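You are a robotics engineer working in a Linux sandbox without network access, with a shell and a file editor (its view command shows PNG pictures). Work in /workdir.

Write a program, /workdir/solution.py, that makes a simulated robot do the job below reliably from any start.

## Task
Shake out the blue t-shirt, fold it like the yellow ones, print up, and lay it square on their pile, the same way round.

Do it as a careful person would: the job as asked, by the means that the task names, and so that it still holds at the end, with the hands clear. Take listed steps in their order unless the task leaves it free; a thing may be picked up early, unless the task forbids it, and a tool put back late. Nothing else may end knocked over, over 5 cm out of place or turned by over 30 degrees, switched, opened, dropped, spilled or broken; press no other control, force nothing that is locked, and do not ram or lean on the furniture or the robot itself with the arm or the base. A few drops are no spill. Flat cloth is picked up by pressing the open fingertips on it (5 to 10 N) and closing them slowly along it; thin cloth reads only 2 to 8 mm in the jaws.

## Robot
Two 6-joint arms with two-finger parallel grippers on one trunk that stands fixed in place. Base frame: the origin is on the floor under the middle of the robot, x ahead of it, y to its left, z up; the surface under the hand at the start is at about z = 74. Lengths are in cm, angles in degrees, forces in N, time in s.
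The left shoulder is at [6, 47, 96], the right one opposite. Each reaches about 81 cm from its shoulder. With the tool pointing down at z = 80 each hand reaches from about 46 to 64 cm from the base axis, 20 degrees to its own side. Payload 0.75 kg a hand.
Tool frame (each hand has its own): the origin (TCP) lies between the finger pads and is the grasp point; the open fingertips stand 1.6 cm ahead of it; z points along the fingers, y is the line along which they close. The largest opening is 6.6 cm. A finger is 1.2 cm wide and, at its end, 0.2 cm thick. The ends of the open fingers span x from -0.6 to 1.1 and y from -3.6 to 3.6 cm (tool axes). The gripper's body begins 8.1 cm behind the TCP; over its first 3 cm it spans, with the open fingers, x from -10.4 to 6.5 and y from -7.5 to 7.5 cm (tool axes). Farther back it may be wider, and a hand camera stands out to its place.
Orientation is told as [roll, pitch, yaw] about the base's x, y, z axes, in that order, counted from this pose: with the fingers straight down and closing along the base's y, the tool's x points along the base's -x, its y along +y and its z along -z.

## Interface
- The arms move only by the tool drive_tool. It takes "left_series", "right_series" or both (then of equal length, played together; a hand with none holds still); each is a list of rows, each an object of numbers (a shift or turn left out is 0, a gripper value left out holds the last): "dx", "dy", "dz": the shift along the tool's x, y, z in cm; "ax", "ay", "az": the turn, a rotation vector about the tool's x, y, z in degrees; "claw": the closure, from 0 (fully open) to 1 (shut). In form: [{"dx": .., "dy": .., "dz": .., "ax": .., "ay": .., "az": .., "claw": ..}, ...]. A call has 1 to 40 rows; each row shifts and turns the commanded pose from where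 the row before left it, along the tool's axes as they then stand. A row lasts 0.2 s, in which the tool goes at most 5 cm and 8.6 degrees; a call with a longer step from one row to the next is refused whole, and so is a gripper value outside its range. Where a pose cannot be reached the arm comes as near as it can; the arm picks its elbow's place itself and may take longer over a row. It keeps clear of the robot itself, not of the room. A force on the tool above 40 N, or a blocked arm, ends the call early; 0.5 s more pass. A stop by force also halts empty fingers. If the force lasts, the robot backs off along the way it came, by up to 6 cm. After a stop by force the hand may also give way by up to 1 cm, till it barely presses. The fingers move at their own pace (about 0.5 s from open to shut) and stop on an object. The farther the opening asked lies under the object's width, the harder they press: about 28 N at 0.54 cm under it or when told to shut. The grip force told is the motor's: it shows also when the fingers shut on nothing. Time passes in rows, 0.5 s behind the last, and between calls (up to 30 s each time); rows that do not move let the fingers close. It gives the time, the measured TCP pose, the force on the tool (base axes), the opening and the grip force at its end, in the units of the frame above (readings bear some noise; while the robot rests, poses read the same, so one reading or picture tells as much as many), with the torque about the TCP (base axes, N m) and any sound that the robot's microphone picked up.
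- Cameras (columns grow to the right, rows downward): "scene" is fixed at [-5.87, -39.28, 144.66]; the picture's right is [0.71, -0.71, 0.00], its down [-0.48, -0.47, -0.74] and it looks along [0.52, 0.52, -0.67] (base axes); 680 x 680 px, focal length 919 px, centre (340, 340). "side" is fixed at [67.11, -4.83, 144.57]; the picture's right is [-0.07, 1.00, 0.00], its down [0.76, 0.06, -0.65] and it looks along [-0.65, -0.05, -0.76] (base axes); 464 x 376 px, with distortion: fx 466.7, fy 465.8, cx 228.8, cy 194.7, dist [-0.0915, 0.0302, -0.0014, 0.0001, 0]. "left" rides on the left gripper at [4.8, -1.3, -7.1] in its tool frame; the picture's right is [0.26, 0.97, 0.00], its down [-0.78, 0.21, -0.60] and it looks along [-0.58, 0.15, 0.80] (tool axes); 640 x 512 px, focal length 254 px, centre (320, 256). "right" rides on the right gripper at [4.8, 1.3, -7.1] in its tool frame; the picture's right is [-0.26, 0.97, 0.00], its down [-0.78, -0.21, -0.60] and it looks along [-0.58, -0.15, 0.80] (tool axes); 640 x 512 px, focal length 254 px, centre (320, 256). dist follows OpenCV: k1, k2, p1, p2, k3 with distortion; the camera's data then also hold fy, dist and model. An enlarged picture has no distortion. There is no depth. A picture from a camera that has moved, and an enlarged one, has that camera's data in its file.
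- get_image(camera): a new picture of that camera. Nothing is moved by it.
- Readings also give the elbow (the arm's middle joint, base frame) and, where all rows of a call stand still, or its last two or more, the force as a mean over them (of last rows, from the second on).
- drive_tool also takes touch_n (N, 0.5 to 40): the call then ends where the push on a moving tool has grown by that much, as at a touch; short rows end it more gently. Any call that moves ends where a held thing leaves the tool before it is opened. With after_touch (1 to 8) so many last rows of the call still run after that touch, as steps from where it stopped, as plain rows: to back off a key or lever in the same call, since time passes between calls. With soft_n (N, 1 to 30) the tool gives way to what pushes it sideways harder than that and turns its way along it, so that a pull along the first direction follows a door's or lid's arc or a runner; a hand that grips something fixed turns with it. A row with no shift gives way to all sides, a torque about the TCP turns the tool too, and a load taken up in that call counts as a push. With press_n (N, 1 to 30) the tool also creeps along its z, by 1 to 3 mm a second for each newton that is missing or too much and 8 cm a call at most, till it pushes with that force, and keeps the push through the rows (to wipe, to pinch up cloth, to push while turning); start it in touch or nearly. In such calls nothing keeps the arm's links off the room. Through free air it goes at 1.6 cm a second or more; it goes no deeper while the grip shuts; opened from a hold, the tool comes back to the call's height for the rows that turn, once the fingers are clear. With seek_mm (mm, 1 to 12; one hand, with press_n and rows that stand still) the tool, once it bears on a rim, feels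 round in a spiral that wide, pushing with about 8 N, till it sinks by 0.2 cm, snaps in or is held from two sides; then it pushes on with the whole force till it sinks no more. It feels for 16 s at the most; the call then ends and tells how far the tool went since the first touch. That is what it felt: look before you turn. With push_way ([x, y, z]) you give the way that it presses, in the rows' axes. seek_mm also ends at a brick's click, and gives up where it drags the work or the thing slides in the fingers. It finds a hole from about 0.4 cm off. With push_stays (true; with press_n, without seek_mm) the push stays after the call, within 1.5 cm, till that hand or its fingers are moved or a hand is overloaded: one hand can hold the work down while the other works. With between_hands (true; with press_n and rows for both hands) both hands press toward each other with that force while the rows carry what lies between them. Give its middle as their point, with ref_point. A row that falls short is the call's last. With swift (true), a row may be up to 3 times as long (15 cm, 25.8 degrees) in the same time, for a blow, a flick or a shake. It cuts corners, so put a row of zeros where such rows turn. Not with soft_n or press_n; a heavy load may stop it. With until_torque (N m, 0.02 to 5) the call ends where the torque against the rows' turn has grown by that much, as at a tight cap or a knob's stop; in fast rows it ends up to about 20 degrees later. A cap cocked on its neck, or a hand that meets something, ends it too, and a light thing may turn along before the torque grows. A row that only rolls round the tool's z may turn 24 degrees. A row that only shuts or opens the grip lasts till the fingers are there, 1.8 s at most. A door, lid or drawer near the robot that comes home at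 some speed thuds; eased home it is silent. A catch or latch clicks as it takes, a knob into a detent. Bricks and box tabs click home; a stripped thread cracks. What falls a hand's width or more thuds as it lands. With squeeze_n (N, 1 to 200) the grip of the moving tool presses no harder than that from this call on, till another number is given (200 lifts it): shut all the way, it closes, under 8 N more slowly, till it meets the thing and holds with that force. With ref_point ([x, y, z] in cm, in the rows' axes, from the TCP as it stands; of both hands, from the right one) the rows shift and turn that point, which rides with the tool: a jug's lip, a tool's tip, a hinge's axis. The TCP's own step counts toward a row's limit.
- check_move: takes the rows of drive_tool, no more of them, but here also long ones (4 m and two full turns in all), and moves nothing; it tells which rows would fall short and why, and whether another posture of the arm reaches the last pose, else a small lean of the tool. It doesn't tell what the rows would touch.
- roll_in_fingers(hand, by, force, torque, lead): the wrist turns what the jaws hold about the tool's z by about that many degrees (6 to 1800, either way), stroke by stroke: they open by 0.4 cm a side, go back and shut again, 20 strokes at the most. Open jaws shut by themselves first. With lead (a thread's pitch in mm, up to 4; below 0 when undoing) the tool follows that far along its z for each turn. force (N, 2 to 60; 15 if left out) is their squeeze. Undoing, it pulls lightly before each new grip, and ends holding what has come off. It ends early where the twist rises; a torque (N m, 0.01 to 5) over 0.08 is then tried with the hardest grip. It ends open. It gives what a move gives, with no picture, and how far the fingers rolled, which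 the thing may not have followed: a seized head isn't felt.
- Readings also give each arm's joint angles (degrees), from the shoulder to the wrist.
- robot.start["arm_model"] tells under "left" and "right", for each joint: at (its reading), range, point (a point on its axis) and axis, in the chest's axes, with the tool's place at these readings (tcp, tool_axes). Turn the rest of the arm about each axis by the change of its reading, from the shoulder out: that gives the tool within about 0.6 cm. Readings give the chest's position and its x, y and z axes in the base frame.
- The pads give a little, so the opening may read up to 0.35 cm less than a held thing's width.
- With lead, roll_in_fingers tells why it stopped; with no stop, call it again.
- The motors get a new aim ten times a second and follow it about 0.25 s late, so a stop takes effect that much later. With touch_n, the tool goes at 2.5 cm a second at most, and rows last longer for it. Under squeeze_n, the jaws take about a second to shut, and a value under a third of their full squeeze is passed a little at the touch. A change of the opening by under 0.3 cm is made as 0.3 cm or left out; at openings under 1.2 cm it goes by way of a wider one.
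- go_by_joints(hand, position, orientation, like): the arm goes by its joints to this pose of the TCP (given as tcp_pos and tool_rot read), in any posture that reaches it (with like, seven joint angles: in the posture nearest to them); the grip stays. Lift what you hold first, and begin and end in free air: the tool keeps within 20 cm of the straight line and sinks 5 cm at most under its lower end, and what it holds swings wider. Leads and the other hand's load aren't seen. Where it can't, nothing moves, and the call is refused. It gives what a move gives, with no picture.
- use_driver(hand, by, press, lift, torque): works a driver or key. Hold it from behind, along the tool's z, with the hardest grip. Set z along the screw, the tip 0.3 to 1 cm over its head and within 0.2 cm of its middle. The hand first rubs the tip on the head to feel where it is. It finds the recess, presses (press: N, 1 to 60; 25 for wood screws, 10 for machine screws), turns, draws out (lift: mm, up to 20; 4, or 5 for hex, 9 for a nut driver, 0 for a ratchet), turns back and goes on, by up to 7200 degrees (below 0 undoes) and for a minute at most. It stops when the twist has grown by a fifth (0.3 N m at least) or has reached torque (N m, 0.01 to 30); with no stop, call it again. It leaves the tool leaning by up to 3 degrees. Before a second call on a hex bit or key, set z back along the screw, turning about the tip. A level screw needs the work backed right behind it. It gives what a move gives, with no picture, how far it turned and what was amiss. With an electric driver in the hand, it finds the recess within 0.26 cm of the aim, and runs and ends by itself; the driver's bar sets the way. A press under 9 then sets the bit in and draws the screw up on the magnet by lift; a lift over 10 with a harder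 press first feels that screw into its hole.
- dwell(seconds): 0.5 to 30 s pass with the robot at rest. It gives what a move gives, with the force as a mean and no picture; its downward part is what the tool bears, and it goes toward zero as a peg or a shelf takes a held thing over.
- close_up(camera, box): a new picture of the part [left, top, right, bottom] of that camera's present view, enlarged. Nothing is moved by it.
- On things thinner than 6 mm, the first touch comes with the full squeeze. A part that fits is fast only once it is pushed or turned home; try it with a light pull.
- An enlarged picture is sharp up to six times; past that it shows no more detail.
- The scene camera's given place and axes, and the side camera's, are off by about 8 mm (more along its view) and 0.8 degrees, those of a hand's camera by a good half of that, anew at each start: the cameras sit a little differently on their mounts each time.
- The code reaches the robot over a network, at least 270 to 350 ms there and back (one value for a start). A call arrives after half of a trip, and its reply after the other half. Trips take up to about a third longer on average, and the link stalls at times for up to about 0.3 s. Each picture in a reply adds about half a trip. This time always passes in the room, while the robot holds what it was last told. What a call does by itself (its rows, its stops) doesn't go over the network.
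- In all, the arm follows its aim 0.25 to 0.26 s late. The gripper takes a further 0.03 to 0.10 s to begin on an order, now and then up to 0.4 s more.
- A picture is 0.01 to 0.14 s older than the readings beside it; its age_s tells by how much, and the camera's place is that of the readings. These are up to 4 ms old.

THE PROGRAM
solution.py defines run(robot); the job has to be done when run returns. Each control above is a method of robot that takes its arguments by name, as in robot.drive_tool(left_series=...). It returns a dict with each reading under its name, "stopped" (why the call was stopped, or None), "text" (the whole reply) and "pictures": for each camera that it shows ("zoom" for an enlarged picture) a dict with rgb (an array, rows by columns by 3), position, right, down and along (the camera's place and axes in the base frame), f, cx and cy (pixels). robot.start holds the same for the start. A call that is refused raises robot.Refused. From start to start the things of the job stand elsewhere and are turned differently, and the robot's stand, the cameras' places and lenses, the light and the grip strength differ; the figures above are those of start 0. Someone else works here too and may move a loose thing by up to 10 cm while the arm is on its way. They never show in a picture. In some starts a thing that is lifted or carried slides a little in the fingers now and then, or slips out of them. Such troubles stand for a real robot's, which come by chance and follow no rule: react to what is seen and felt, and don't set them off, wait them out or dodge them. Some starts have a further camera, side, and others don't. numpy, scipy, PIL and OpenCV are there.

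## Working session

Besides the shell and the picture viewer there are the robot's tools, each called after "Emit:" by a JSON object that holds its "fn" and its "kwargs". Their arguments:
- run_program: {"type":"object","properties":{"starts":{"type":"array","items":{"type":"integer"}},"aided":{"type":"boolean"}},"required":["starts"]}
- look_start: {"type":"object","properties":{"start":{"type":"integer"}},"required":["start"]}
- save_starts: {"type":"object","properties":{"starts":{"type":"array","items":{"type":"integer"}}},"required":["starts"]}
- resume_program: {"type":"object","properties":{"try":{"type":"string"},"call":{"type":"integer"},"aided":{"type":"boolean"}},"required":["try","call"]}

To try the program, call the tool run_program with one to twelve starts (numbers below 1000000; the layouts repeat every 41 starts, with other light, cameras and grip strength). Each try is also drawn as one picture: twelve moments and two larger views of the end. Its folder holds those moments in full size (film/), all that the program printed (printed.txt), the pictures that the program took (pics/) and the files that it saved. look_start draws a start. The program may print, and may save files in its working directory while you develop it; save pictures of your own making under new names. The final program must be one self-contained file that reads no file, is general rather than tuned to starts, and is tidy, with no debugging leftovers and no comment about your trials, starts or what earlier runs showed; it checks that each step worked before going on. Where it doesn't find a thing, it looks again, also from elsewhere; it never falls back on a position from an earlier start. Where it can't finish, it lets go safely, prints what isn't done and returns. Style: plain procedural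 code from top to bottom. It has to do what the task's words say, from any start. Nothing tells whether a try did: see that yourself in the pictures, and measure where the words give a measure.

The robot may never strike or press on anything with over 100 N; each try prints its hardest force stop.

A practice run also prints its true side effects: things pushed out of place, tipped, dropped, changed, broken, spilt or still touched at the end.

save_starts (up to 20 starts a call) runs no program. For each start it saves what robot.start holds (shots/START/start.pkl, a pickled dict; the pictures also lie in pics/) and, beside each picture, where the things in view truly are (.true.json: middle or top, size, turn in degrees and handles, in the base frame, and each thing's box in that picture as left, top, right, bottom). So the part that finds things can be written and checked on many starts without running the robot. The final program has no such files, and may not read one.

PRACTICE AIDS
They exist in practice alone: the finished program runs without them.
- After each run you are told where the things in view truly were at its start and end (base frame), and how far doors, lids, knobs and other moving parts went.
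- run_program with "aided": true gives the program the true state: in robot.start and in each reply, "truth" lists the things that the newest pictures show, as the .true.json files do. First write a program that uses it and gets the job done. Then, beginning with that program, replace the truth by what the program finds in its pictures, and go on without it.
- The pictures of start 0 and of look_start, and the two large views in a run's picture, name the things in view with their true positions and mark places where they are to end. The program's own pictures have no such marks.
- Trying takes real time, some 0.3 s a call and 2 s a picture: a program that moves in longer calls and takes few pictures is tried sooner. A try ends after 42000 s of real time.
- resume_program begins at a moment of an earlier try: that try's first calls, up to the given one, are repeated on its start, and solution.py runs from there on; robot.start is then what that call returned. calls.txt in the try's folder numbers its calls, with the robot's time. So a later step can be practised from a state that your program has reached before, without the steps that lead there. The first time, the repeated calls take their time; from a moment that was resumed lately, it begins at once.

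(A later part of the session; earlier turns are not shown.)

```bash
cd /workdir; cat src/a_head.py src/b_arm.py src/c_move.py
```

```text
"""Shake out the blue t-shirt, fold it like the yellow ones and lay it on their pile."""
import re
from copy import copy
from types import SimpleNamespace

import cv2
import numpy as np
from scipy import ndimage
from scipy.spatial import cKDTree
from scipy.spatial.transform import Rotation

HANDS = ("left", "right")
SIDE = {"left": 1, "right": -1}
OTHER = {"left": "right", "right": "left"}
TABLE = 74.0
UP = np.array([0.0, 0.0, 1.0])
TOOL_DOWN = np.diag([-1.0, 1.0, -1.0])
TIP = 1.6
JAW = 6.6
HELD = 0.08

S = SimpleNamespace()


class GiveUp(Exception):
    """The job cannot be carried on."""


class Mishap(Exception):
    """A step went wrong; the job goes on from what is seen."""


# ---------------------------------------------------------------- geometry

def norm(v):
    return float(np.linalg.norm(v))


def unit(v):
    return np.asarray(v, float) / max(norm(v), 1e-9)


def heading(degrees):
    return np.array([np.cos(np.radians(degrees)), np.sin(np.radians(degrees))])


def bearing(v):
    return float(np.degrees(np.arctan2(v[1], v[0])))


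def wrap(degrees, period=360.0):
    return (degrees + period / 2) % period - period / 2


def left_of(v):
    return np.array([-v[1], v[0]])


def turned(v, degrees):
    return np.asarray(v) * heading(degrees)[0] + left_of(v) * heading(degrees)[1]


def above(xy, height):
    return np.array([xy[0], xy[1], TABLE + height])


def turn(vector):
    return Rotation.from_rotvec(vector, degrees=True).as_matrix()


def tilted(frame, way, degrees):
    """A tool frame whose fingers are swung from pointing down toward this level way."""
    return turn(degrees * unit(np.cross([way[0], way[1], 0], UP))) @ frame


def turn_between(a, b):
    """Rotation vector, in a's axes, that turns frame a into frame b."""
    return Rotation.from_matrix(a.T @ b).as_rotvec(degrees=True)


def tool_axes(roll_pitch_yaw):
    return Rotation.from_euler("xyz", roll_pitch_yaw, degrees=True).as_matrix() @ TOOL_DOWN


# ---------------------------------------------------------------- arms

JOINTS = [0, 1, 3, 4, 5, 6]
ELBOW_SET = np.array([0, -11.3, 11.3, 0, 0, 0])
LIMITS = np.array([[-165, 165], [-98, 68.3], [28, 170], [-165, 165], [10, 119], [-166, 166]])


def read_arms(start):
    """Shoulder places and link lengths, from the arm model."""
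    S.shoulder, S.links = {}, {}
    for hand in HANDS:
        model = start["arm_model"][hand]
        chain = np.array([model["point"][1], model["point"][3], model["point"][5], model["tcp"]])
        S.shoulder[hand] = chain[0] + start["chest position"]
        S.links[hand] = np.linalg.norm(np.diff(chain, axis=0), axis=1)


def joint_axes(hand, q):
    """Each joint's axis and a point on it, then the TCP and the tool's axes."""
    sign = -SIDE[hand]
    axes = np.array([[0, 0, sign], [0, 1, 0], [0, 1, 0], [0, 0, sign], [0, 1, 0], [0, 0, sign]], float)
    upper, fore, tool = S.links[hand]
    place, frame, ways, points = S.shoulder[hand], np.eye(3), [], []
    for axis, angle, length in zip(axes, q - ELBOW_SET, (0, upper, fore, 0, 0, tool)):
        ways.append(frame @ axis)
        points.append(place)
        frame = frame @ turn(axis * angle)
        place = place + length * frame[:, 2]
    return np.array(ways), np.array(points), place, frame


def forward(hand, q):
    return joint_axes(hand, q)[2:]


def inverse(hand, place, frame):
    """Joint angles for a tool pose, elbow up; a wrist out of reach gives a straight arm."""
    upper, fore, tool = S.links[hand]
    wrist = place - tool * frame[:, 2] - S.shoulder[hand]
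    swing = np.arctan2(wrist[1], wrist[0])
    bend = np.arccos(np.clip((wrist @ wrist - upper ** 2 - fore ** 2) / (2 * upper * fore), -1, 1))
    rise = (np.arctan2(wrist[2], np.hypot(wrist[0], wrist[1]))
            + np.arctan2(fore * np.sin(bend), upper + fore * np.cos(bend)))
    hinge = np.array([-np.sin(swing), np.cos(swing), 0])
    along = np.cos(rise - bend) * np.array([np.cos(swing), np.sin(swing), 0]) + np.sin(rise - bend) * UP
    pitch_axis = unit(np.cross(along, frame[:, 2]))
    twist = np.arctan2(np.cross(hinge, pitch_axis) @ along, hinge @ pitch_axis)
    pitch = np.arccos(np.clip(along @ frame[:, 2], -1, 1))
    roll = np.arctan2(np.cross(pitch_axis, frame[:, 1]) @ frame[:, 2], pitch_axis @ frame[:, 1])
    sign = -SIDE[hand]
    return np.degrees([sign * swing, np.pi / 2 - rise, bend, sign * twist, pitch, sign * roll]) + ELBOW_SET


def motor_angles(hand, place, frame):
    return inverse(hand, place + S.nudge[hand], frame) - S.offset[hand][:6]


def reaches(hand, place, frame):
    q = motor_angles(hand, place, frame)
    return bool(np.all(q > LIMITS[:, 0]) and np.all(q < LIMITS[:, 1]))


def leaning(hand, place, frame, least=0.0):
    """The frame, leaned away from the shoulder by as little as it takes to reach the place."""
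    for lean in np.arange(least, 100.0, 1.5):
        leaned = tilted(frame, place - S.shoulder[hand], lean)
        if reaches(hand, place, leaned):
            return leaned
    return None


def read_joints(hand, reading=None):
    """Joint angles that give exactly the pose that was read."""
    reading = reading or S.reading
    return inverse(hand, np.array(reading[hand + "_tcp_pos"]), tool_axes(reading[hand + "_tool_rot"]))


def true_pose(hand):
    return forward(hand, read_joints(hand) + S.offset[hand][:6])


# ---------------------------------------------------------------- moving

SAG = 1.5


def pose(place=None, frame=None, gap=None):
    """What a hand is to reach: TCP, tool axes and opening. What is left out stays."""
    return place, frame, gap


def rows_for(legs):
    """Cut legs into steps of one row each. A leg holds a pose for one or both hands, and may
    give the least number of rows ("rows") and the longest step ("step")."""
    now, steps = dict(S.goal), []
    for leg in legs:
        ends = {hand: tuple(old if new is None else new for old, new in zip(now[hand], leg.get(hand, pose())))
                for hand in HANDS}
        step, count = leg.get("step", 4.6), leg.get("rows", 1)
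        turns = {hand: turn_between(now[hand][1], ends[hand][1]) for hand in HANDS}
        joints = {hand: [inverse(hand, *end[hand][:2]) for end in (now, ends)] for hand in HANDS}
        rolls = {hand: abs(joints[hand][1][5] - joints[hand][0][5]) for hand in HANDS}
        for hand in HANDS:
            angle = max(norm(turns[hand]), 0.8 * rolls[hand] * (rolls[hand] > 100))
            count = max(count, int(np.ceil(max(norm(ends[hand][0] - now[hand][0]) / step, angle / (1.7 * max(step, 4.6))))))
        for share in np.arange(1, count + 1) / count:
            steps.append({})
            for hand in HANDS:
                place = now[hand][0] + share * (ends[hand][0] - now[hand][0])
                frame = now[hand][1] @ turn(share * turns[hand])
                if max(norm(turns[hand]), rolls[hand]) > 100:
                    first, last = joints[hand]
                    frame = forward(hand, first + share * (last - first))[1]
                if not reaches(hand, place, frame):
                    frame = leaning(hand, place, frame)
                    if frame is None:
                        raise Mishap("the %s hand cannot reach %s" % (hand, place.round()))
                steps[-1][hand] = (place, frame, now[hand][2] + share * (ends[hand][2] - now[hand][2]))
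        now = dict(steps[-1])
    return steps


def motor_rows(steps, limit):
    """The rows that drive_tool takes, each with its goal, the command that it leads to and the steps done by then."""
    aim, rows = dict(S.aim), []
    for number, step in enumerate(steps):
        ends = {hand: forward(hand, motor_angles(hand, *step[hand][:2])) for hand in HANDS}
        parts = int(np.ceil(max(max(norm(ends[hand][0] - aim[hand][0]) / 4.98,
                                    norm(turn_between(aim[hand][1], ends[hand][1])) / 8.58, 1e-6)
                                for hand in HANDS) / limit))
        for left in range(parts, 0, -1):
            row = {}
            for hand in HANDS:
                place, frame = aim[hand]
                shift, twist = (ends[hand][0] - place) / left, turn_between(frame, ends[hand][1]) / left
                values = [*(frame.T @ shift), *twist, np.clip(1 - step[hand][2] / JAW, 0, 1)]
                row[hand] = dict(zip(("dx", "dy", "dz", "ax", "ay", "az", "claw"), np.round(values, 5).tolist()))
                aim[hand] = (place + shift, frame @ turn(twist))
            rows.append(SimpleNamespace(values=row, goal=step, aim=dict(aim), done=number + (left == 1)))
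    return rows


def move(*legs, swift=False):
    """Play the legs. Raises Mishap if an arm is stopped or a hand loses the cloth."""
    hands = [hand for hand in HANDS if any(hand in leg for leg in legs)]
    steps = rows_for(legs)
    for _ in range(8):
        rows = motor_rows(steps, 3 if swift else 1)[:40]
        series = {hand + "_series": [row.values[hand] for row in rows] for hand in hands}
        S.reading = S.robot.drive_tool(**series, swift=swift)
        stop = S.reading["stopped"] or ""
        stop_row = re.search(r"row (\d+).*left the tool", stop)
        last = rows[int(stop_row.group(1)) - 1] if stop_row else rows[-1]
        astray = not stop and any(norm(true_pose(hand)[0] + SAG * UP - last.goal[hand][0]) > 5.0 for hand in hands)
        for hand in hands:
            S.goal[hand], S.aim[hand] = last.goal[hand], last.aim[hand]
            S.adrift[hand] |= bool(stop or astray or "out of reach" in S.reading["text"])
            if stop or astray:
                S.goal[hand], S.aim[hand] = (*true_pose(hand), last.goal[hand][2]), forward(hand, read_joints(hand))
        trace("move", len(rows), S.reading["text"][:400] * astray, reading=True)
        if any(width(hand) < HELD for hand in S.holding):
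            raise Mishap("the cloth slipped out")
        if astray or stop and not stop_row:
            raise Mishap(stop or "an arm fell short")
        steps = steps[max(last.done - bool(stop), 0):]
        if not steps:
            return
    raise Mishap("the arms keep stopping")


def anchor(hand):
    """Go to the present goal by joints, so that the command is known exactly again."""
    S.nudge[hand], S.adrift[hand] = np.zeros(3), False
    goal = rows_for([{hand: pose()}])[-1][hand]
    aim = forward(hand, motor_angles(hand, *goal[:2]))
    angles = Rotation.from_matrix(aim[1] @ TOOL_DOWN).as_euler("xyz", degrees=True)
    S.reading = S.robot.go_by_joints(hand=hand, position=aim[0].tolist(), orientation=angles.tolist(),
                                     like=list(S.reading[hand + "_joint angles"]))
    S.goal[hand], S.aim[hand] = goal, aim
    trace("anchor", hand, reading=True)


def trim(hands):
    """Add to the command what the soft joints have left the hands short of, sideways."""
    for hand in hands:
        short = (S.goal[hand][0] - true_pose(hand)[0]) * [1, 1, 0]
        S.nudge[hand] = np.clip(S.nudge[hand] + 0.8 * short, -1.2, 1.2)


def width(hand):
    return S.reading[hand + "_grip_width"]


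def snap(hand):
    view = as_view(hand, S.robot.get_image(camera=hand)["pictures"][hand], S.reading)
    trace("snap", hand, view=view)
    return view


def wake(robot):
    S.robot, S.reading = robot, robot.start
    read_arms(robot.start)
    S.offset = {hand: np.zeros(len(OFFSET_SPREAD)) for hand in HANDS}
    S.goal = {hand: (*true_pose(hand), JAW) for hand in HANDS}
    S.aim = {hand: S.goal[hand][:2] for hand in HANDS}
    S.nudge = {hand: np.zeros(3) for hand in HANDS}
    S.adrift = {hand: True for hand in HANDS}
    S.holding, S.released, S.print_up = {}, [], False
    S.pile, S.home, S.load = None, None, 0.0


def upright(hand, place, yaw, lean=0.0):
    """An open hand at this place, as nearly upright as it can be; yaw is told for the left hand."""
    place = np.array(place, float)
    return pose(place, leaning(hand, place, tool_axes([0, 0, yaw * SIDE[hand]]), lean), JAW)
```

```bash
cd /workdir; cat src/e_see.py
```

```text
# ---------------------------------------------------------------- seeing

SCALE = 5
ORIGIN = np.array([8.0, -70.0])
GRID = ORIGIN + np.stack(np.mgrid[:85 * SCALE, :135 * SCALE], axis=-1) / SCALE
UNSEEN, BLUE, YELLOW, RED, GREEN, WOOD = range(6)
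BODY_WIDTH, SHIRT_LENGTH, PRINT_PLACE = 32.0, 43.5, 25.4


def disc(radius):
    size = 2 * int(round(radius * SCALE)) + 1
    return cv2.getStructuringElement(cv2.MORPH_ELLIPSE, (size, size))


def grown(mask, by):
    return cv2.morphologyEx(mask.astype(np.uint8), cv2.MORPH_DILATE if by > 0 else cv2.MORPH_ERODE, disc(abs(by))) > 0


def area(mask):
    return mask.sum() / SCALE ** 2


def largest(mask):
    labels, count = ndimage.label(mask)
    return labels == 1 + np.bincount(labels.ravel())[1:].argmax() if count else mask


def value_at(chart, points):
    return ndimage.map_coordinates(chart.astype(np.float32), np.moveaxis((points - ORIGIN) * SCALE, -1, 0), order=1)


def colours(view):
    """Each pixel's colour class. Grey and dark pixels may be the robot itself, and tell nothing."""
    r, g, b = np.moveaxis(cv2.GaussianBlur(view.rgb.astype(np.float32) + 1, (0, 0), 0.7), 2, 0)
    cold, fresh = (b - r) / (b + r), (g - r) / (g + r)
    blue = cv2.morphologyEx(((cold > 0.1) & (b - r > 12)).astype(np.uint8), cv2.MORPH_OPEN, np.ones((2, 2)))
    blue = (cv2.dilate(blue, np.ones((3, 3))) > 0) & (cold > -0.1)
    warm = (cold < -0.42) & (r > 60) | (cold < -0.2) & (r > 140)
    hue = fresh - 0.48 * cold
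    hue -= np.median(hue[warm & (np.abs(hue) < 0.05)]) if (warm & (np.abs(hue) < 0.05)).any() else 0.0
    yellow = warm & np.where(r < 250, (hue > 0.06) & (cold < -0.3), (hue > 0.06) & (b < np.where(g > 190, 0.52, 0.43) * g))
    green = (fresh > 0.04) & (cold < -0.08) & (g > 80)
    return np.select([S.fingers[view.hand], blue, green, warm & (hue < -0.085), yellow, warm],
                     [UNSEEN, BLUE, GREEN, RED, YELLOW, WOOD], UNSEEN).astype(np.uint8)


def from_above(view, picture, height):
    """A picture as it falls on the level plane at this height over the table."""
    place, axes = camera_pose(view)
    rays = ((GRID - place[:2]) @ axes[:2] + (TABLE + height - place[2]) * axes[2]).astype(np.float32)
    pixels = (view.f * rays[..., :2] / np.maximum(rays[..., 2:], 1e-3) + view.centre).astype(np.float32)
    return cv2.remap(picture, np.clip(pixels, -9, 9999), None, cv2.INTER_NEAREST)


def classes_at(view, height):
    if not hasattr(view, "classes"):
        view.classes = colours(view)
    return from_above(view, view.classes, height)


def slant(view):
    """By how many degrees the view of each place is off the vertical."""
    place = camera_pose(view)[0]
    return np.degrees(np.arctan2(np.linalg.norm(GRID - place[:2], axis=2), place[2] - TABLE))


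def hull_of(mask):
    corners = cv2.convexHull(cv2.findNonZero(mask.astype(np.uint8)))
    return cv2.fillConvexPoly(np.zeros(mask.shape, np.uint8), corners, 1) > 0


def blue_with_print(chart):
    """The blue cloth in one view, with the print that it carries."""
    cloth = grown(grown(chart == BLUE, -0.2), 0.2)
    labels = ndimage.label(grown(grown(chart == RED, -0.4), 0.6) | (chart == GREEN))[0]
    for label in np.unique(labels[grown(cloth, 0.6)]):
        rim = chart[grown(labels == label, 0.8) & (labels != label)]
        if label and (rim == BLUE).sum() > max(0.25 * (rim != UNSEEN).sum(), (rim == YELLOW).sum()):
            cloth |= grown(labels == label, -0.2)
    return ndimage.binary_fill_holes(grown(grown(cloth, 0.6), -0.6))


def steepest(views, seen, leeway):
    """For each view, the places that it shows about as steeply as the best view does."""
    slants = np.where(seen, [slant(view) for view in views], 999.0)
    return slants < np.minimum(slants.min(0) + leeway, 70.0)


def find_shirt(views, height):
    """The blue shirt as the steepest views agree on it, or None."""
    charts = np.array([classes_at(view, height) for view in views])
    cloths = np.array([blue_with_print(chart) for chart in charts])
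    counts = steepest(views, cloths | (charts != UNSEEN), 9.0)
    cloth = (counts & cloths).any(0) & ~(counts & ~cloths).any(0)
    cloth = ndimage.binary_fill_holes(largest(grown(grown(cloth, -0.4), 0.4)))
    ink = grown(grown(cloth & (counts & (charts == RED)).any(0), -0.4), 0.4)
    return shape_of(cloth, ink) if area(cloth) > 80 else None


def outline(mask):
    """The mask's border as points a quarter of a centimetre apart, anticlockwise."""
    border = max(cv2.findContours(mask.astype(np.uint8), cv2.RETR_EXTERNAL, cv2.CHAIN_APPROX_NONE)[0], key=len)
    points = ndimage.gaussian_filter1d(ORIGIN + border[::-1, 0, ::-1] / SCALE, 1.0, axis=0, mode="wrap")
    if (points[:, 0] * np.roll(points[:, 1], -1) - points[:, 1] * np.roll(points[:, 0], -1)).sum() < 0:
        points = points[::-1]
    way = np.r_[0, np.cumsum(np.linalg.norm(np.diff(points, axis=0), axis=1))]
    return np.stack([np.interp(np.arange(0, way[-1], 0.25), way, column) for column in points.T], axis=1)


def shape_of(mask, ink):
    """A mask with its outline, the outline's normals and how much of a disc round each point is cloth."""
    points, kernel = outline(mask), disc(3.0).astype(np.float32)
    tangents = np.roll(points, -3, axis=0) - np.roll(points, 3, axis=0)
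    normals = tangents[:, ::-1] * [1, -1] / (np.linalg.norm(tangents, axis=1, keepdims=True) + 1e-9)
    shares = value_at(cv2.filter2D(mask.astype(np.float32), -1, kernel / kernel.sum()), points)
    return SimpleNamespace(mask=mask, ink=ink, points=points, normals=normals, middle=GRID[mask].mean(0),
                           shares=ndimage.gaussian_filter1d(shares, 1.0, mode="wrap"))


def corner_at(shape, index):
    """A point of the outline with the way out of the cloth."""
    place, cloth = shape.points[index], GRID[shape.mask]
    out = unit(place - cloth[np.linalg.norm(cloth - place, axis=1) < 3.0].mean(0))
    return SimpleNamespace(place=place, out=out, share=shape.shares[index], index=index)


def find_corners(shape):
    sharpest = shape.shares == ndimage.minimum_filter1d(shape.shares, 21, mode="wrap")
    return [corner_at(shape, index) for index in np.flatnonzero(sharpest & (shape.shares < 0.44))]


def straight_edge(shape, out, among):
    """The longest straight stretch of the outline that faces about this way, or None."""
    best = np.zeros(len(shape.points), bool)
    for angle in bearing(out) + np.arange(-25, 26):
        facing, depth = among & (shape.normals @ heading(angle) > 0.75), shape.points @ heading(angle)
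        lines = facing & (np.abs(depth - depth[facing][::3, None]) < 0.4)
        if len(lines) and lines.sum(1).max() > best.sum():
            best = lines[lines.sum(1).argmax()]
    if best.sum() < 12:
        return None
    middle = shape.points[best].mean(0)
    normal = np.linalg.svd(shape.points[best] - middle, full_matrices=False)[2][1]
    return SimpleNamespace(middle=middle, out=normal * np.sign(normal @ out))


def find_hem(shape):
    """The end of the shirt that best fits the lower part of a flat body: its corners, left and right as
    seen from above, and the area by which it misses that shape."""
    steps, fits = np.arange(-45, 45, 0.5), []
    for angle in range(0, 360, 2):
        up = heading(angle)
        places = shape.middle + steps[:, None, None] * up + steps[None, :, None] * left_of(up)
        cloth = value_at(shape.mask, places) / 4
        inside = cv2.boxFilter(cloth, -1, (64, 36), anchor=(32, 0), normalize=False, borderType=cv2.BORDER_CONSTANT)
        round_ = cv2.boxFilter(cloth, -1, (80, 44), anchor=(40, 8), normalize=False, borderType=cv2.BORDER_CONSTANT)
        misfit = 32 * 18 - 2 * inside + round_
        fits.append((float(misfit.min()), angle, *(places.reshape(-1, 2)[misfit.argmin()] - 0.25 * (up + left_of(up)))))
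    misfit, angle, *middle = min(fits)
    up, corners = heading(angle), []
    for out in (left_of(up), -left_of(up)):
        near = np.linalg.norm(shape.points - middle - out * BODY_WIDTH / 2, axis=1) < 8.0
        corners.append(corner_at(shape, int((shape.points @ unit(out - up) - 6.0 * shape.shares + 99 * near).argmax())))
    trace("hem", misfit, angle, np.array(middle))
    return SimpleNamespace(corners=corners, misfit=misfit)


def lie_of(shirt):
    """How the shirt lies, if it is smooth and print up with its hem near the robot, else None: the hem's middle,
    the ways to the collar and to the left, its length and the sides that are not yet folded."""
    lower = shirt.points[:, 0] < shirt.points[:, 0].min() + 23
    edges = {hand: straight_edge(shirt, heading(90 * SIDE[hand]), lower) for hand in HANDS}
    end = straight_edge(shirt, heading(180), lower)
    if not (all(edges.values()) and end and area(shirt.ink) > 50):
        return None
    ink = GRID[shirt.ink].mean(0)
    halves = {hand: (edge.middle - ink) @ edge.out for hand, edge in edges.items()}
    spread = [hand for hand in HANDS if abs(halves[hand] - BODY_WIDTH / 2) < 2.0]
    up = unit(-end.out - sum(SIDE[hand] * left_of(edges[hand].out) for hand in spread or HANDS))
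    hem = ink + ((end.middle - ink) @ up) * up
    length = ((shirt.points - hem) @ up).max()
    folded = [hand for hand in HANDS if 5.0 < halves[hand] < 10.5
              and (SIDE[hand] * (shirt.points - hem) @ left_of(up)).max() < halves[hand] + 3.6]
    trace("lie", hem, bearing(up), "halves", np.array(list(halves.values())), "length", length, "ink", norm(ink - hem), spread, folded)
    if (len(spread + folded) < 2 or abs(norm(ink - hem) - PRINT_PLACE) > 2.5
            or abs(length - SHIRT_LENGTH) > (1.6 if len(spread) == 2 else 3.5)):
        return None
    return SimpleNamespace(hem=hem, up=up, across=left_of(up), length=length, spread=spread)


def ends_of(shirt, point, way):
    """Where a line enters the shirt and where it leaves it."""
    points = point + np.arange(-50, 50, 0.2)[:, None] * way
    return points[value_at(shirt.mask, points) > 0.5][[0, -1]]


def has_moved(shirt, views):
    """Whether these views show bare table where the shirt was, or a shirt that was spread beyond its outline."""
    charts = np.array([np.where(slant(view) < 55, classes_at(view, 0.3), UNSEEN) for view in views])
    bare, covered = area((charts == WOOD) & grown(shirt.mask, -1.0)), area((charts == BLUE) & ~grown(shirt.mask, 1.5))
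    trace("moved", bare, covered)
    return bare > 6 or covered > 10 and lie_of(shirt) is not None


def yellow_at(views, height):
    """The yellow shirts' outline at this height and the print within it."""
    charts = np.array([classes_at(view, height) for view in views])
    counts = steepest(views, charts != UNSEEN, 18.0)
    yellow = largest(grown(grown((counts & (charts == YELLOW)).sum(0) > 0.6 * counts.sum(0), -0.4), 0.4))
    if area(yellow) < 150:
        return yellow, yellow & False
    return hull_of(yellow), hull_of(yellow) & ((counts & (charts == RED)).sum(0) > 0.5 * counts.sum(0))


def box_of(mask, about):
    """The rectangle round a mask: its middle, its size and that of its axes which is nearest to `about`."""
    points = GRID[mask]

    def bounds(angle, rest):
        return np.percentile(points @ np.array([heading(angle), heading(angle + 90)]).T, [rest, 100 - rest], axis=0)

    angle = min(bearing(about) + np.arange(-45, 45, 0.5), key=lambda angle: np.diff(bounds(angle, 1.0), axis=0).prod())
    up, (low, high) = heading(angle), bounds(angle, 0.4)
    axes = np.array([up, left_of(up)])
    return SimpleNamespace(middle=(low + high) / 2 @ axes, up=up, length=high[0] - low[0] + 0.3,
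                           width=high[1] - low[1] + 0.3)


def pile_height(views):
    """The height at which the views agree best on the yellow shirts' print, or None."""
    mask, ink = yellow_at(views, 4.0)
    if area(ink) < 10:
        return None
    heights, spread = np.arange(1.5, 9.0, 0.5), []
    for height in heights:
        charts = np.array([classes_at(view, height)[grown(ink, 3.0) & grown(mask, -2.0)] for view in views])
        spread.append(((charts == RED).sum(0) * (charts == YELLOW).sum(0)).sum())
    return float(heights[np.argmin(spread)])


def find_pile(views, height):
    """The pile's middle, the way its collars point and its size, or None."""
    mask, ink = yellow_at(views, height - 0.8)
    if area(ink) < 10:
        return None
    pile = box_of(mask, GRID[mask].mean(0) - GRID[ink].mean(0))
    pile.height = height
    return pile


def find_clutter(views):
    """Where red things other than the shirts lie on the table."""
    charts = np.array([classes_at(view, 2.0) for view in views])
    shirts = grown(((charts == BLUE) | (charts == YELLOW)).sum(0) > 0.4 * (charts != UNSEEN).sum(0), 2.0)
    red = ((charts == RED).sum(0) >= 2) & ((charts == RED).sum(0) > (charts == WOOD).sum(0))
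    red &= ~ndimage.binary_fill_holes(shirts) & (GRID[..., 0] > 24) & (GRID[..., 1] > -56) & (GRID[..., 1] < 0)
    return grown(grown(grown(red, 1.6), -2.0), 1.2)
```

```bash
cd /workdir; cat src/f_grip.py src/g_look.py
```

```text
# ---------------------------------------------------------------- gripping

BODY = np.array([[x, y * side, z] for side in (-1, 1) for x, y, z in
                 [(3.5, 7.5, -8.1), (-3.5, 7.5, -8.1), (6.5, 3.0, -6.0), (-10.4, 3.0, -8.1), (0.0, 6.5, -4.0),
                  (0.0, 3.5, -4.0), (-7.0, 3.0, -8.1), (4.0, 4.0, -22.0), (-4.0, 4.0, -22.0)]])
STAND_FRONT, STAND_TOP = 18.0, 84.0
PRESS = 0.5


def outside(box, points):
    """How far points lie outside a rectangle."""
    offsets = np.abs((np.asarray(points) - box.middle) @ np.array([box.up, left_of(box.up)]).T)
    return (offsets - [box.length / 2, box.width / 2]).max(-1)


def corners_of(box):
    return np.array([box.middle + (a * box.length * box.up + b * box.width * left_of(box.up)) / 2
                     for a in (-1, 1) for b in (-1, 1)])


def floor_at(spot):
    """The height at which fingertips come to bear on cloth at this spot."""
    return S.pile.height + 0.8 if outside(S.pile, spot) < 0 else 0.0


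def body_clear(place, frame):
    """Whether the gripper's body keeps off the table, the pile and the robot's own stand."""
    points = place + BODY @ frame.T
    floor = TABLE + np.where(outside(S.pile, points[:, :2]) < 1.5, S.pile.height + S.load + 0.8, 1.5)
    return bool(np.all(points[:, 2] > np.where(points[:, 0] < STAND_FRONT + 1.0, STAND_TOP + 1.5, floor)))


def fingers_clear(place, frame, gap):
    points = place + np.array([[x, side * (gap / 2 + out), z] for side in (-1, 1) for x in (-0.6, 1.1)
                               for out, z in ((0.3, TIP), (1.2, -1.5))]) @ frame.T
    return bool(np.all((outside(S.pile, points[:, :2]) > 0.8) | (points[:, 2] > TABLE + S.pile.height)))


def grips_on(hand, spot, way, slack, gap, swing=0.0, to=()):
    """The grips on this spot that close about along `way` with both fingertips level, and that
    leave the wrist free to turn by `swing` on its way `to` further places."""
    outward, grips = [bearing(np.subtract(place, S.shoulder[hand][:2])) for place in (spot, *to)], []
    for off in range(-slack, slack + 1, 10):
        for yaw in (bearing(way) + off - 90, bearing(way) + off + 90):
            roll = wrap(yaw - outward[0])
            strain = max([abs(roll)] + [abs(roll + swing + outward[0] - later) for later in outward[1:]])
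            for lean in range(-42, 43, 3) if strain < 146 else ():
                frame = tool_axes([0, lean, yaw])
                place = above(spot, floor_at(spot)) - TIP * frame[:, 2]
                if (body_clear(place, frame) and fingers_clear(place, frame, gap) and reaches(hand, place, frame)
                        and reaches(hand, place + 6 * UP, frame)):
                    grips.append(SimpleNamespace(spot=spot, way=turned(way, off), yaw=yaw, frame=frame, gap=gap,
                                                 cost=abs(lean) + 0.6 * abs(off) + 0.1 * strain))
    return grips


def plan_grips(wishes, slack, gap, swing=0.0, to=None):
    """The easiest grips for both hands that keep them apart, or None. Each hand's wishes are
    spots with a way to close along, the best first."""
    options = [next(filter(None, (grips_on(hand, spot, way, slack, gap, swing, to[hand] if to else ())
                                  for spot, way in wishes[hand])), None) for hand in HANDS]
    if None in options:
        return None
    between = np.r_[options[0][0].spot - options[1][0].spot, 0]
    bulges = [[(-side * (BODY - [0, 0, TIP]) @ grip.frame.T @ unit(between)).max() for grip in grips]
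              for side, grips in zip((1, -1), options)]
    costs = np.add.outer(*[[grip.cost for grip in grips] for grips in options])
    costs[np.add.outer(*bulges) > norm(between) - 3.5] = np.inf
    best = np.unravel_index(costs.argmin(), costs.shape)
    return {hand: grips[index] for hand, grips, index in zip(HANDS, options, best)} if costs[best] < np.inf else None


def tips_at(hand, place, frame, gap=None, strict=True):
    """The pose that has the middle between the fingertips at this place, leaning if it must."""
    for lean in sorted(np.arange(-30, 100.0, 1.5), key=abs):
        leaned = tilted(frame, place - S.shoulder[hand], lean)
        if reaches(hand, place - TIP * leaned[:, 2], leaned):
            return pose(place - TIP * leaned[:, 2], leaned, gap)
    if strict:
        raise Mishap("the %s hand cannot reach %s" % (hand, place.round()))
    return None


def holding_at(places, swing=0.0, trail=(0.0, 0.0), **more):
    """A leg that takes the held spots to these places, the hands turned by `swing` since the grip.
    Hands that are near each other keep their lean; their fingers trail by the vector `trail`, in degrees."""
    leg, near = {}, norm(np.subtract(places["left"], places["right"])) < 25
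    for hand, grip in S.holding.items():
        frame = turn(swing * UP) @ (grip.frame if near else tool_axes([0, 0, grip.yaw]))
        for rise in np.arange(0, 4.1, 0.5):
            leg[hand] = tips_at(hand, places[hand] + rise * UP, tilted(frame, trail, norm(trail)), strict=rise == 4)
            if leg[hand] and body_clear(*leg[hand][:2]):
                break
    return leg | more


def pinch(shirt, grips, edge=False):
    """Press the open fingertips on the cloth and close them slowly. At an edge, the inner finger
    keeps its place while the outer one closes along the table."""
    middle = np.mean([grip.spot for grip in grips.values()], axis=0)

    def leg(height, shut=0.0, apart=0.0, **more):
        poses = {}
        for hand, grip in grips.items():
            spot = grip.spot - edge * shut * grip.gap / 2 * grip.way
            spot = spot + max(0.0, apart - norm(grip.spot - middle)) * unit(grip.spot - middle)
            poses[hand] = tips_at(hand, above(spot, floor_at(grip.spot) + height), grip.frame, grip.gap * (1 - shut))
        return poses | more

    trace("pinch", [(g.spot.round(1), round(g.yaw), round(np.degrees(np.arccos(min(1, -g.frame[2, 2]))))) for g in grips.values()])
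    move(leg(18.0, apart=15.0), leg(10.0))
    if len(grips) == 2 and has_moved(shirt, [snap(hand) for hand in grips]):
        raise Mishap("the shirt has been moved")
    move(leg(3.5))
    trim(grips)
    move(leg(0.7), leg(-PRESS), leg(-PRESS))
    move(leg(0.1 - PRESS, 1.0, rows=4 if edge else 6), leg(0.3 - PRESS, 1.0))
    S.holding = {hand: grip for hand, grip in grips.items() if width(hand) > HELD}
    if len(S.holding) < len(grips):
        raise Mishap("the pinch missed")


def let_go(way=(0.0, 0.0)):
    """Open the hands that are shut, draw them off the cloth along this way and lift them clear."""
    hands, S.holding = [hand for hand in HANDS if S.goal[hand][2] < JAW], {}
    if not hands:
        return
    way, places = np.r_[way, 0], {hand: S.goal[hand][0] for hand in HANDS}
    between = (places["left"] - places["right"]) * [1, 1, 0]
    apart = unit(between) * (norm(between) < 25)
    S.released = [places[hand][:2] for hand in hands]
    move({hand: pose(places[hand] + 0.4 * UP + 0.4 * way, None, 3.0) for hand in hands} | {"rows": 2},
         {hand: pose(places[hand] + 1.5 * UP + 1.2 * way) for hand in hands} | {"rows": 2},
         {hand: pose(places[hand] + 5 * UP + 2.0 * way + 0.5 * SIDE[hand] * apart) for hand in hands},
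         {hand: pose(np.r_[(places[hand] + 6 * SIDE[hand] * apart)[:2], max(places[hand][2] + 5, 97.0)], None, JAW)
          for hand in hands})
    S.nudge = {hand: np.zeros(3) for hand in HANDS}


# ---------------------------------------------------------------- looking

SURVEY = [(33, 25, 117, -20), (40, 35, 118, -90), (45, 22, 110, -150), (50, 22, 108, -70), (50, 18, 95, 0),
          (36, 19, 106, 25)]
LOAD = 3.0
LOOKS = [{"left": (33, 12, 116), "right": (33, -18, 116)}, {"left": (56, 13, 112), "right": (56, -16, 112)}]


def aside(hand):
    """A leg that takes this hand out of the other one's way."""
    return {hand: upright(hand, (34, 32 * SIDE[hand], 108), 60)}


def look_round(rise=0.0):
    views = []
    for x, y, z, yaw in SURVEY:
        move({hand: upright(hand, (x, y * SIDE[hand], z + rise), yaw) for hand in HANDS})
        views += [snap(hand) for hand in HANDS]
    return views


def look_down():
    views = []
    for places in sorted(LOOKS, key=lambda places: norm(places["left"] - S.goal["left"][0])):
        move({hand: upright(hand, places[hand], 60, 20) for hand in HANDS})
        views += [snap(hand) for hand in HANDS]
    return views


def look_at_pile():
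    """Two views by the left hand from straight over the pile, turned against each other."""
    views, outward = [], bearing(S.pile.middle - S.shoulder["left"][:2])
    for yaw in (outward + 135, outward + 75):
        frame = tool_axes([0, 16, yaw])
        camera = above(S.pile.middle, S.pile.height + 37)
        move({"left": tips_at("left", camera - frame @ [4.8, -1.3, -7.1 - TIP], frame, JAW)} | aside("right"))
        views.append(snap("left"))
    return views


def survey():
    """Calibrate on views from all sides, and find the pile and whatever else is in the way."""
    for rise in (0.0, 4.0, -3.0):
        views = look_round(rise) + look_down()
        agreed = calibrate(views)
        S.goal = {hand: (*forward(hand, inverse(hand, *S.aim[hand]) + S.offset[hand][:6]), JAW) for hand in HANDS}
        height = agreed and pile_height(views)
        S.pile = height and find_pile(views, height)
        if S.pile:
            clutter = find_clutter(views)
            S.right_bound = GRID[clutter][:, 1].max() if clutter.any() else -50.0
            trace("pile", S.pile.middle, bearing(S.pile.up), S.pile.height, S.pile.length, S.pile.width, S.right_bound)
            return
    raise GiveUp("the pile of yellow shirts is not to be seen")


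def share_on_pile(shirt):
    return area(shirt.mask & (outside(S.pile, GRID) < 0)) / area(shirt.mask)


def see_shirt():
    for look in (look_down, look_round):
        views = look()
        shirt = find_shirt(views, 0.3)
        if shirt and share_on_pile(shirt) > 0.5:
            shirt = find_shirt(views, S.pile.height + 1.0)
        if shirt:
            S.load = LOAD * (share_on_pile(shirt) > 0.05)
            trace("seen", area(shirt.mask), area(shirt.ink), shirt=shirt, views=views)
            return shirt
    raise Mishap("the blue shirt is not to be seen")


def see_pile():
    """Bring the pile's place up to date by the shirt on top of it. Returns whether that was seen."""
    for look in (look_at_pile, look_down):
        views = look()
        blue = S.load and find_shirt(views, S.pile.height + 1.0)
        for top in (blue and box_of(blue.mask, S.pile.up), find_pile(views, S.pile.height)):
            if top and max(abs(top.length - S.pile.length), abs(top.width - S.pile.width)) < 4.0:
                S.pile.middle, S.pile.up = top.middle, top.up
                trace("pile", top.middle, bearing(top.up), top.length, top.width)
                return True
    return False


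# ---------------------------------------------------------------- sliding the pile

PUSH_SKEW, PUSH_TURN, PILE_RADIUS = 24, 2.6, 11.5


def left_bound():
    return corners_of(S.pile)[:, 1].min()


def pile_at(middle, up):
    return SimpleNamespace(**vars(S.pile) | {"middle": np.array(middle), "up": up})


def miss(pile, goal):
    """How far a pile stands from its goal; six degrees count as a centimetre."""
    return float(np.hypot(norm(goal.middle - pile.middle), wrap(bearing(goal.up) - bearing(pile.up)) / 6))


def plan_push(goal, side):
    """The push toward the goal, at the angle `side` to the collars, with the left hand's open fingertips low on
    the pile: the hand's poses and the pile as it will then stand. None if that push is of no use or out of reach.
    At the collars' end, the lower shirts jut out."""
    pile, inward, shift = S.pile, turned(S.pile.up, side), goal.middle - S.pile.middle
    deep, wide = (pile.width, pile.length) if side % 180 else (pile.length, pile.width)
    most = PUSH_TURN * max(shift @ inward, 0) + 3
    angle = np.clip(wrap(bearing(goal.up) - bearing(pile.up)), -most, most)
    way = turned(inward, angle / 2)
    if shift @ way < 0.6:
        return None
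    skew = np.clip(wrap(bearing(shift) - bearing(way)), -PUSH_SKEW, PUSH_SKEW)
    shift = shift @ way / heading(skew)[0] * turned(way, skew)
    along = -deep / 2 * np.tan(np.radians(skew)) - PILE_RADIUS ** 2 * np.radians(angle) / max(norm(shift), 3.0)
    contact = np.clip(along, 5.0 - wide / 2, wide / 2 - 5.0) * left_of(inward)
    jut = 1.7 if side == 180 else 0.0
    stops = [(0.0, 4.2, 20.0), (0.0, 3.6, pile.height + S.load + 3), (0.0, 3.4, 0.8), (0.0, 1.8 + jut / 2, 0.8),
             (0.0, 0.2 + jut, 0.8)]
    stops += [(share, jut - 0.7, 0.8) for share in (0.25, 0.5, 0.75, 1.0)] + [(1.0, 3.0, 1.2), (1.0, 4.0, 20.0)]
    for lean in (20, 14, 8, 0, -8, -16) if side else (20, 14):
        for flip in (0, 180):
            poses = []
            for share, back, height in stops:
                place = (pile.middle + share * turned(shift, (share - 1) * angle / 2)
                         + turned(contact - (deep / 2 + back) * inward, share * angle))
                frame = turn(UP * share * angle) @ tilted(tool_axes([0, 0, bearing(inward) + flip]), inward, lean)
                poses.append((above(place, height) - TIP * frame[:, 2], frame))
            if (all(reaches("left", *stop) for stop in poses[1:-1]) and all(body_clear(*stop) for stop in poses[1:5])
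                    and abs(inverse("left", *poses[2])[5]) < 125):
                return SimpleNamespace(poses=poses, pile=pile_at(pile.middle + shift, turned(pile.up, angle)))
    return None


def choose_push(goal, sides):
    """The push that brings the pile nearest to the goal. If none helps much, the first leg of a zigzag."""
    pushes = filter(None, (plan_push(goal, side) for side in sides))
    push = min(pushes, key=lambda push: miss(push.pile, goal), default=None)
    if push and miss(push.pile, goal) < 0.72 * miss(S.pile, goal):
        return push
    ahead, sign = goal.middle[0] - S.pile.middle[0], 1 if S.pile.middle[1] < 30 else -1
    turning = S.pile.middle + [ahead / 2, sign * np.clip(1.3 * abs(ahead), 5, 9)]
    return 90 in sides and (plan_push(pile_at(turning, unit(S.pile.up + goal.up)), 90 * sign) or push)


def slide_pile(goal, is_there, sides=(90, -90, 180, 0)):
    """Push the pile toward the goal, looking after each push, till it is there. Returns whether it is."""
    for _ in range(5):
        push = not is_there() and choose_push(goal, sides)
        if not push:
            break
        trace("push", goal.middle, bearing(goal.up), "to", push.pile.middle, bearing(push.pile.up), push.poses[2][1][:, 2])
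        S.home = S.home or copy(S.pile)
        legs = [{"left": pose(*stop, JAW)} for stop in push.poses]
        move(legs[0] | aside("right"), legs[1])
        trim(["left"])
        move(*[leg | {"step": 1.5} for leg in legs[2:-1]], legs[-1])
        S.pile, S.nudge["left"] = push.pile, np.zeros(3)
        see_pile()
    return is_there()


def put_pile_back():
    """Slide the pile back to where it stood. Returns whether it is back."""
    return not S.home or slide_pile(S.home, lambda: miss(S.pile, S.home) < 2.7) or miss(S.pile, S.home) < 4.5
```

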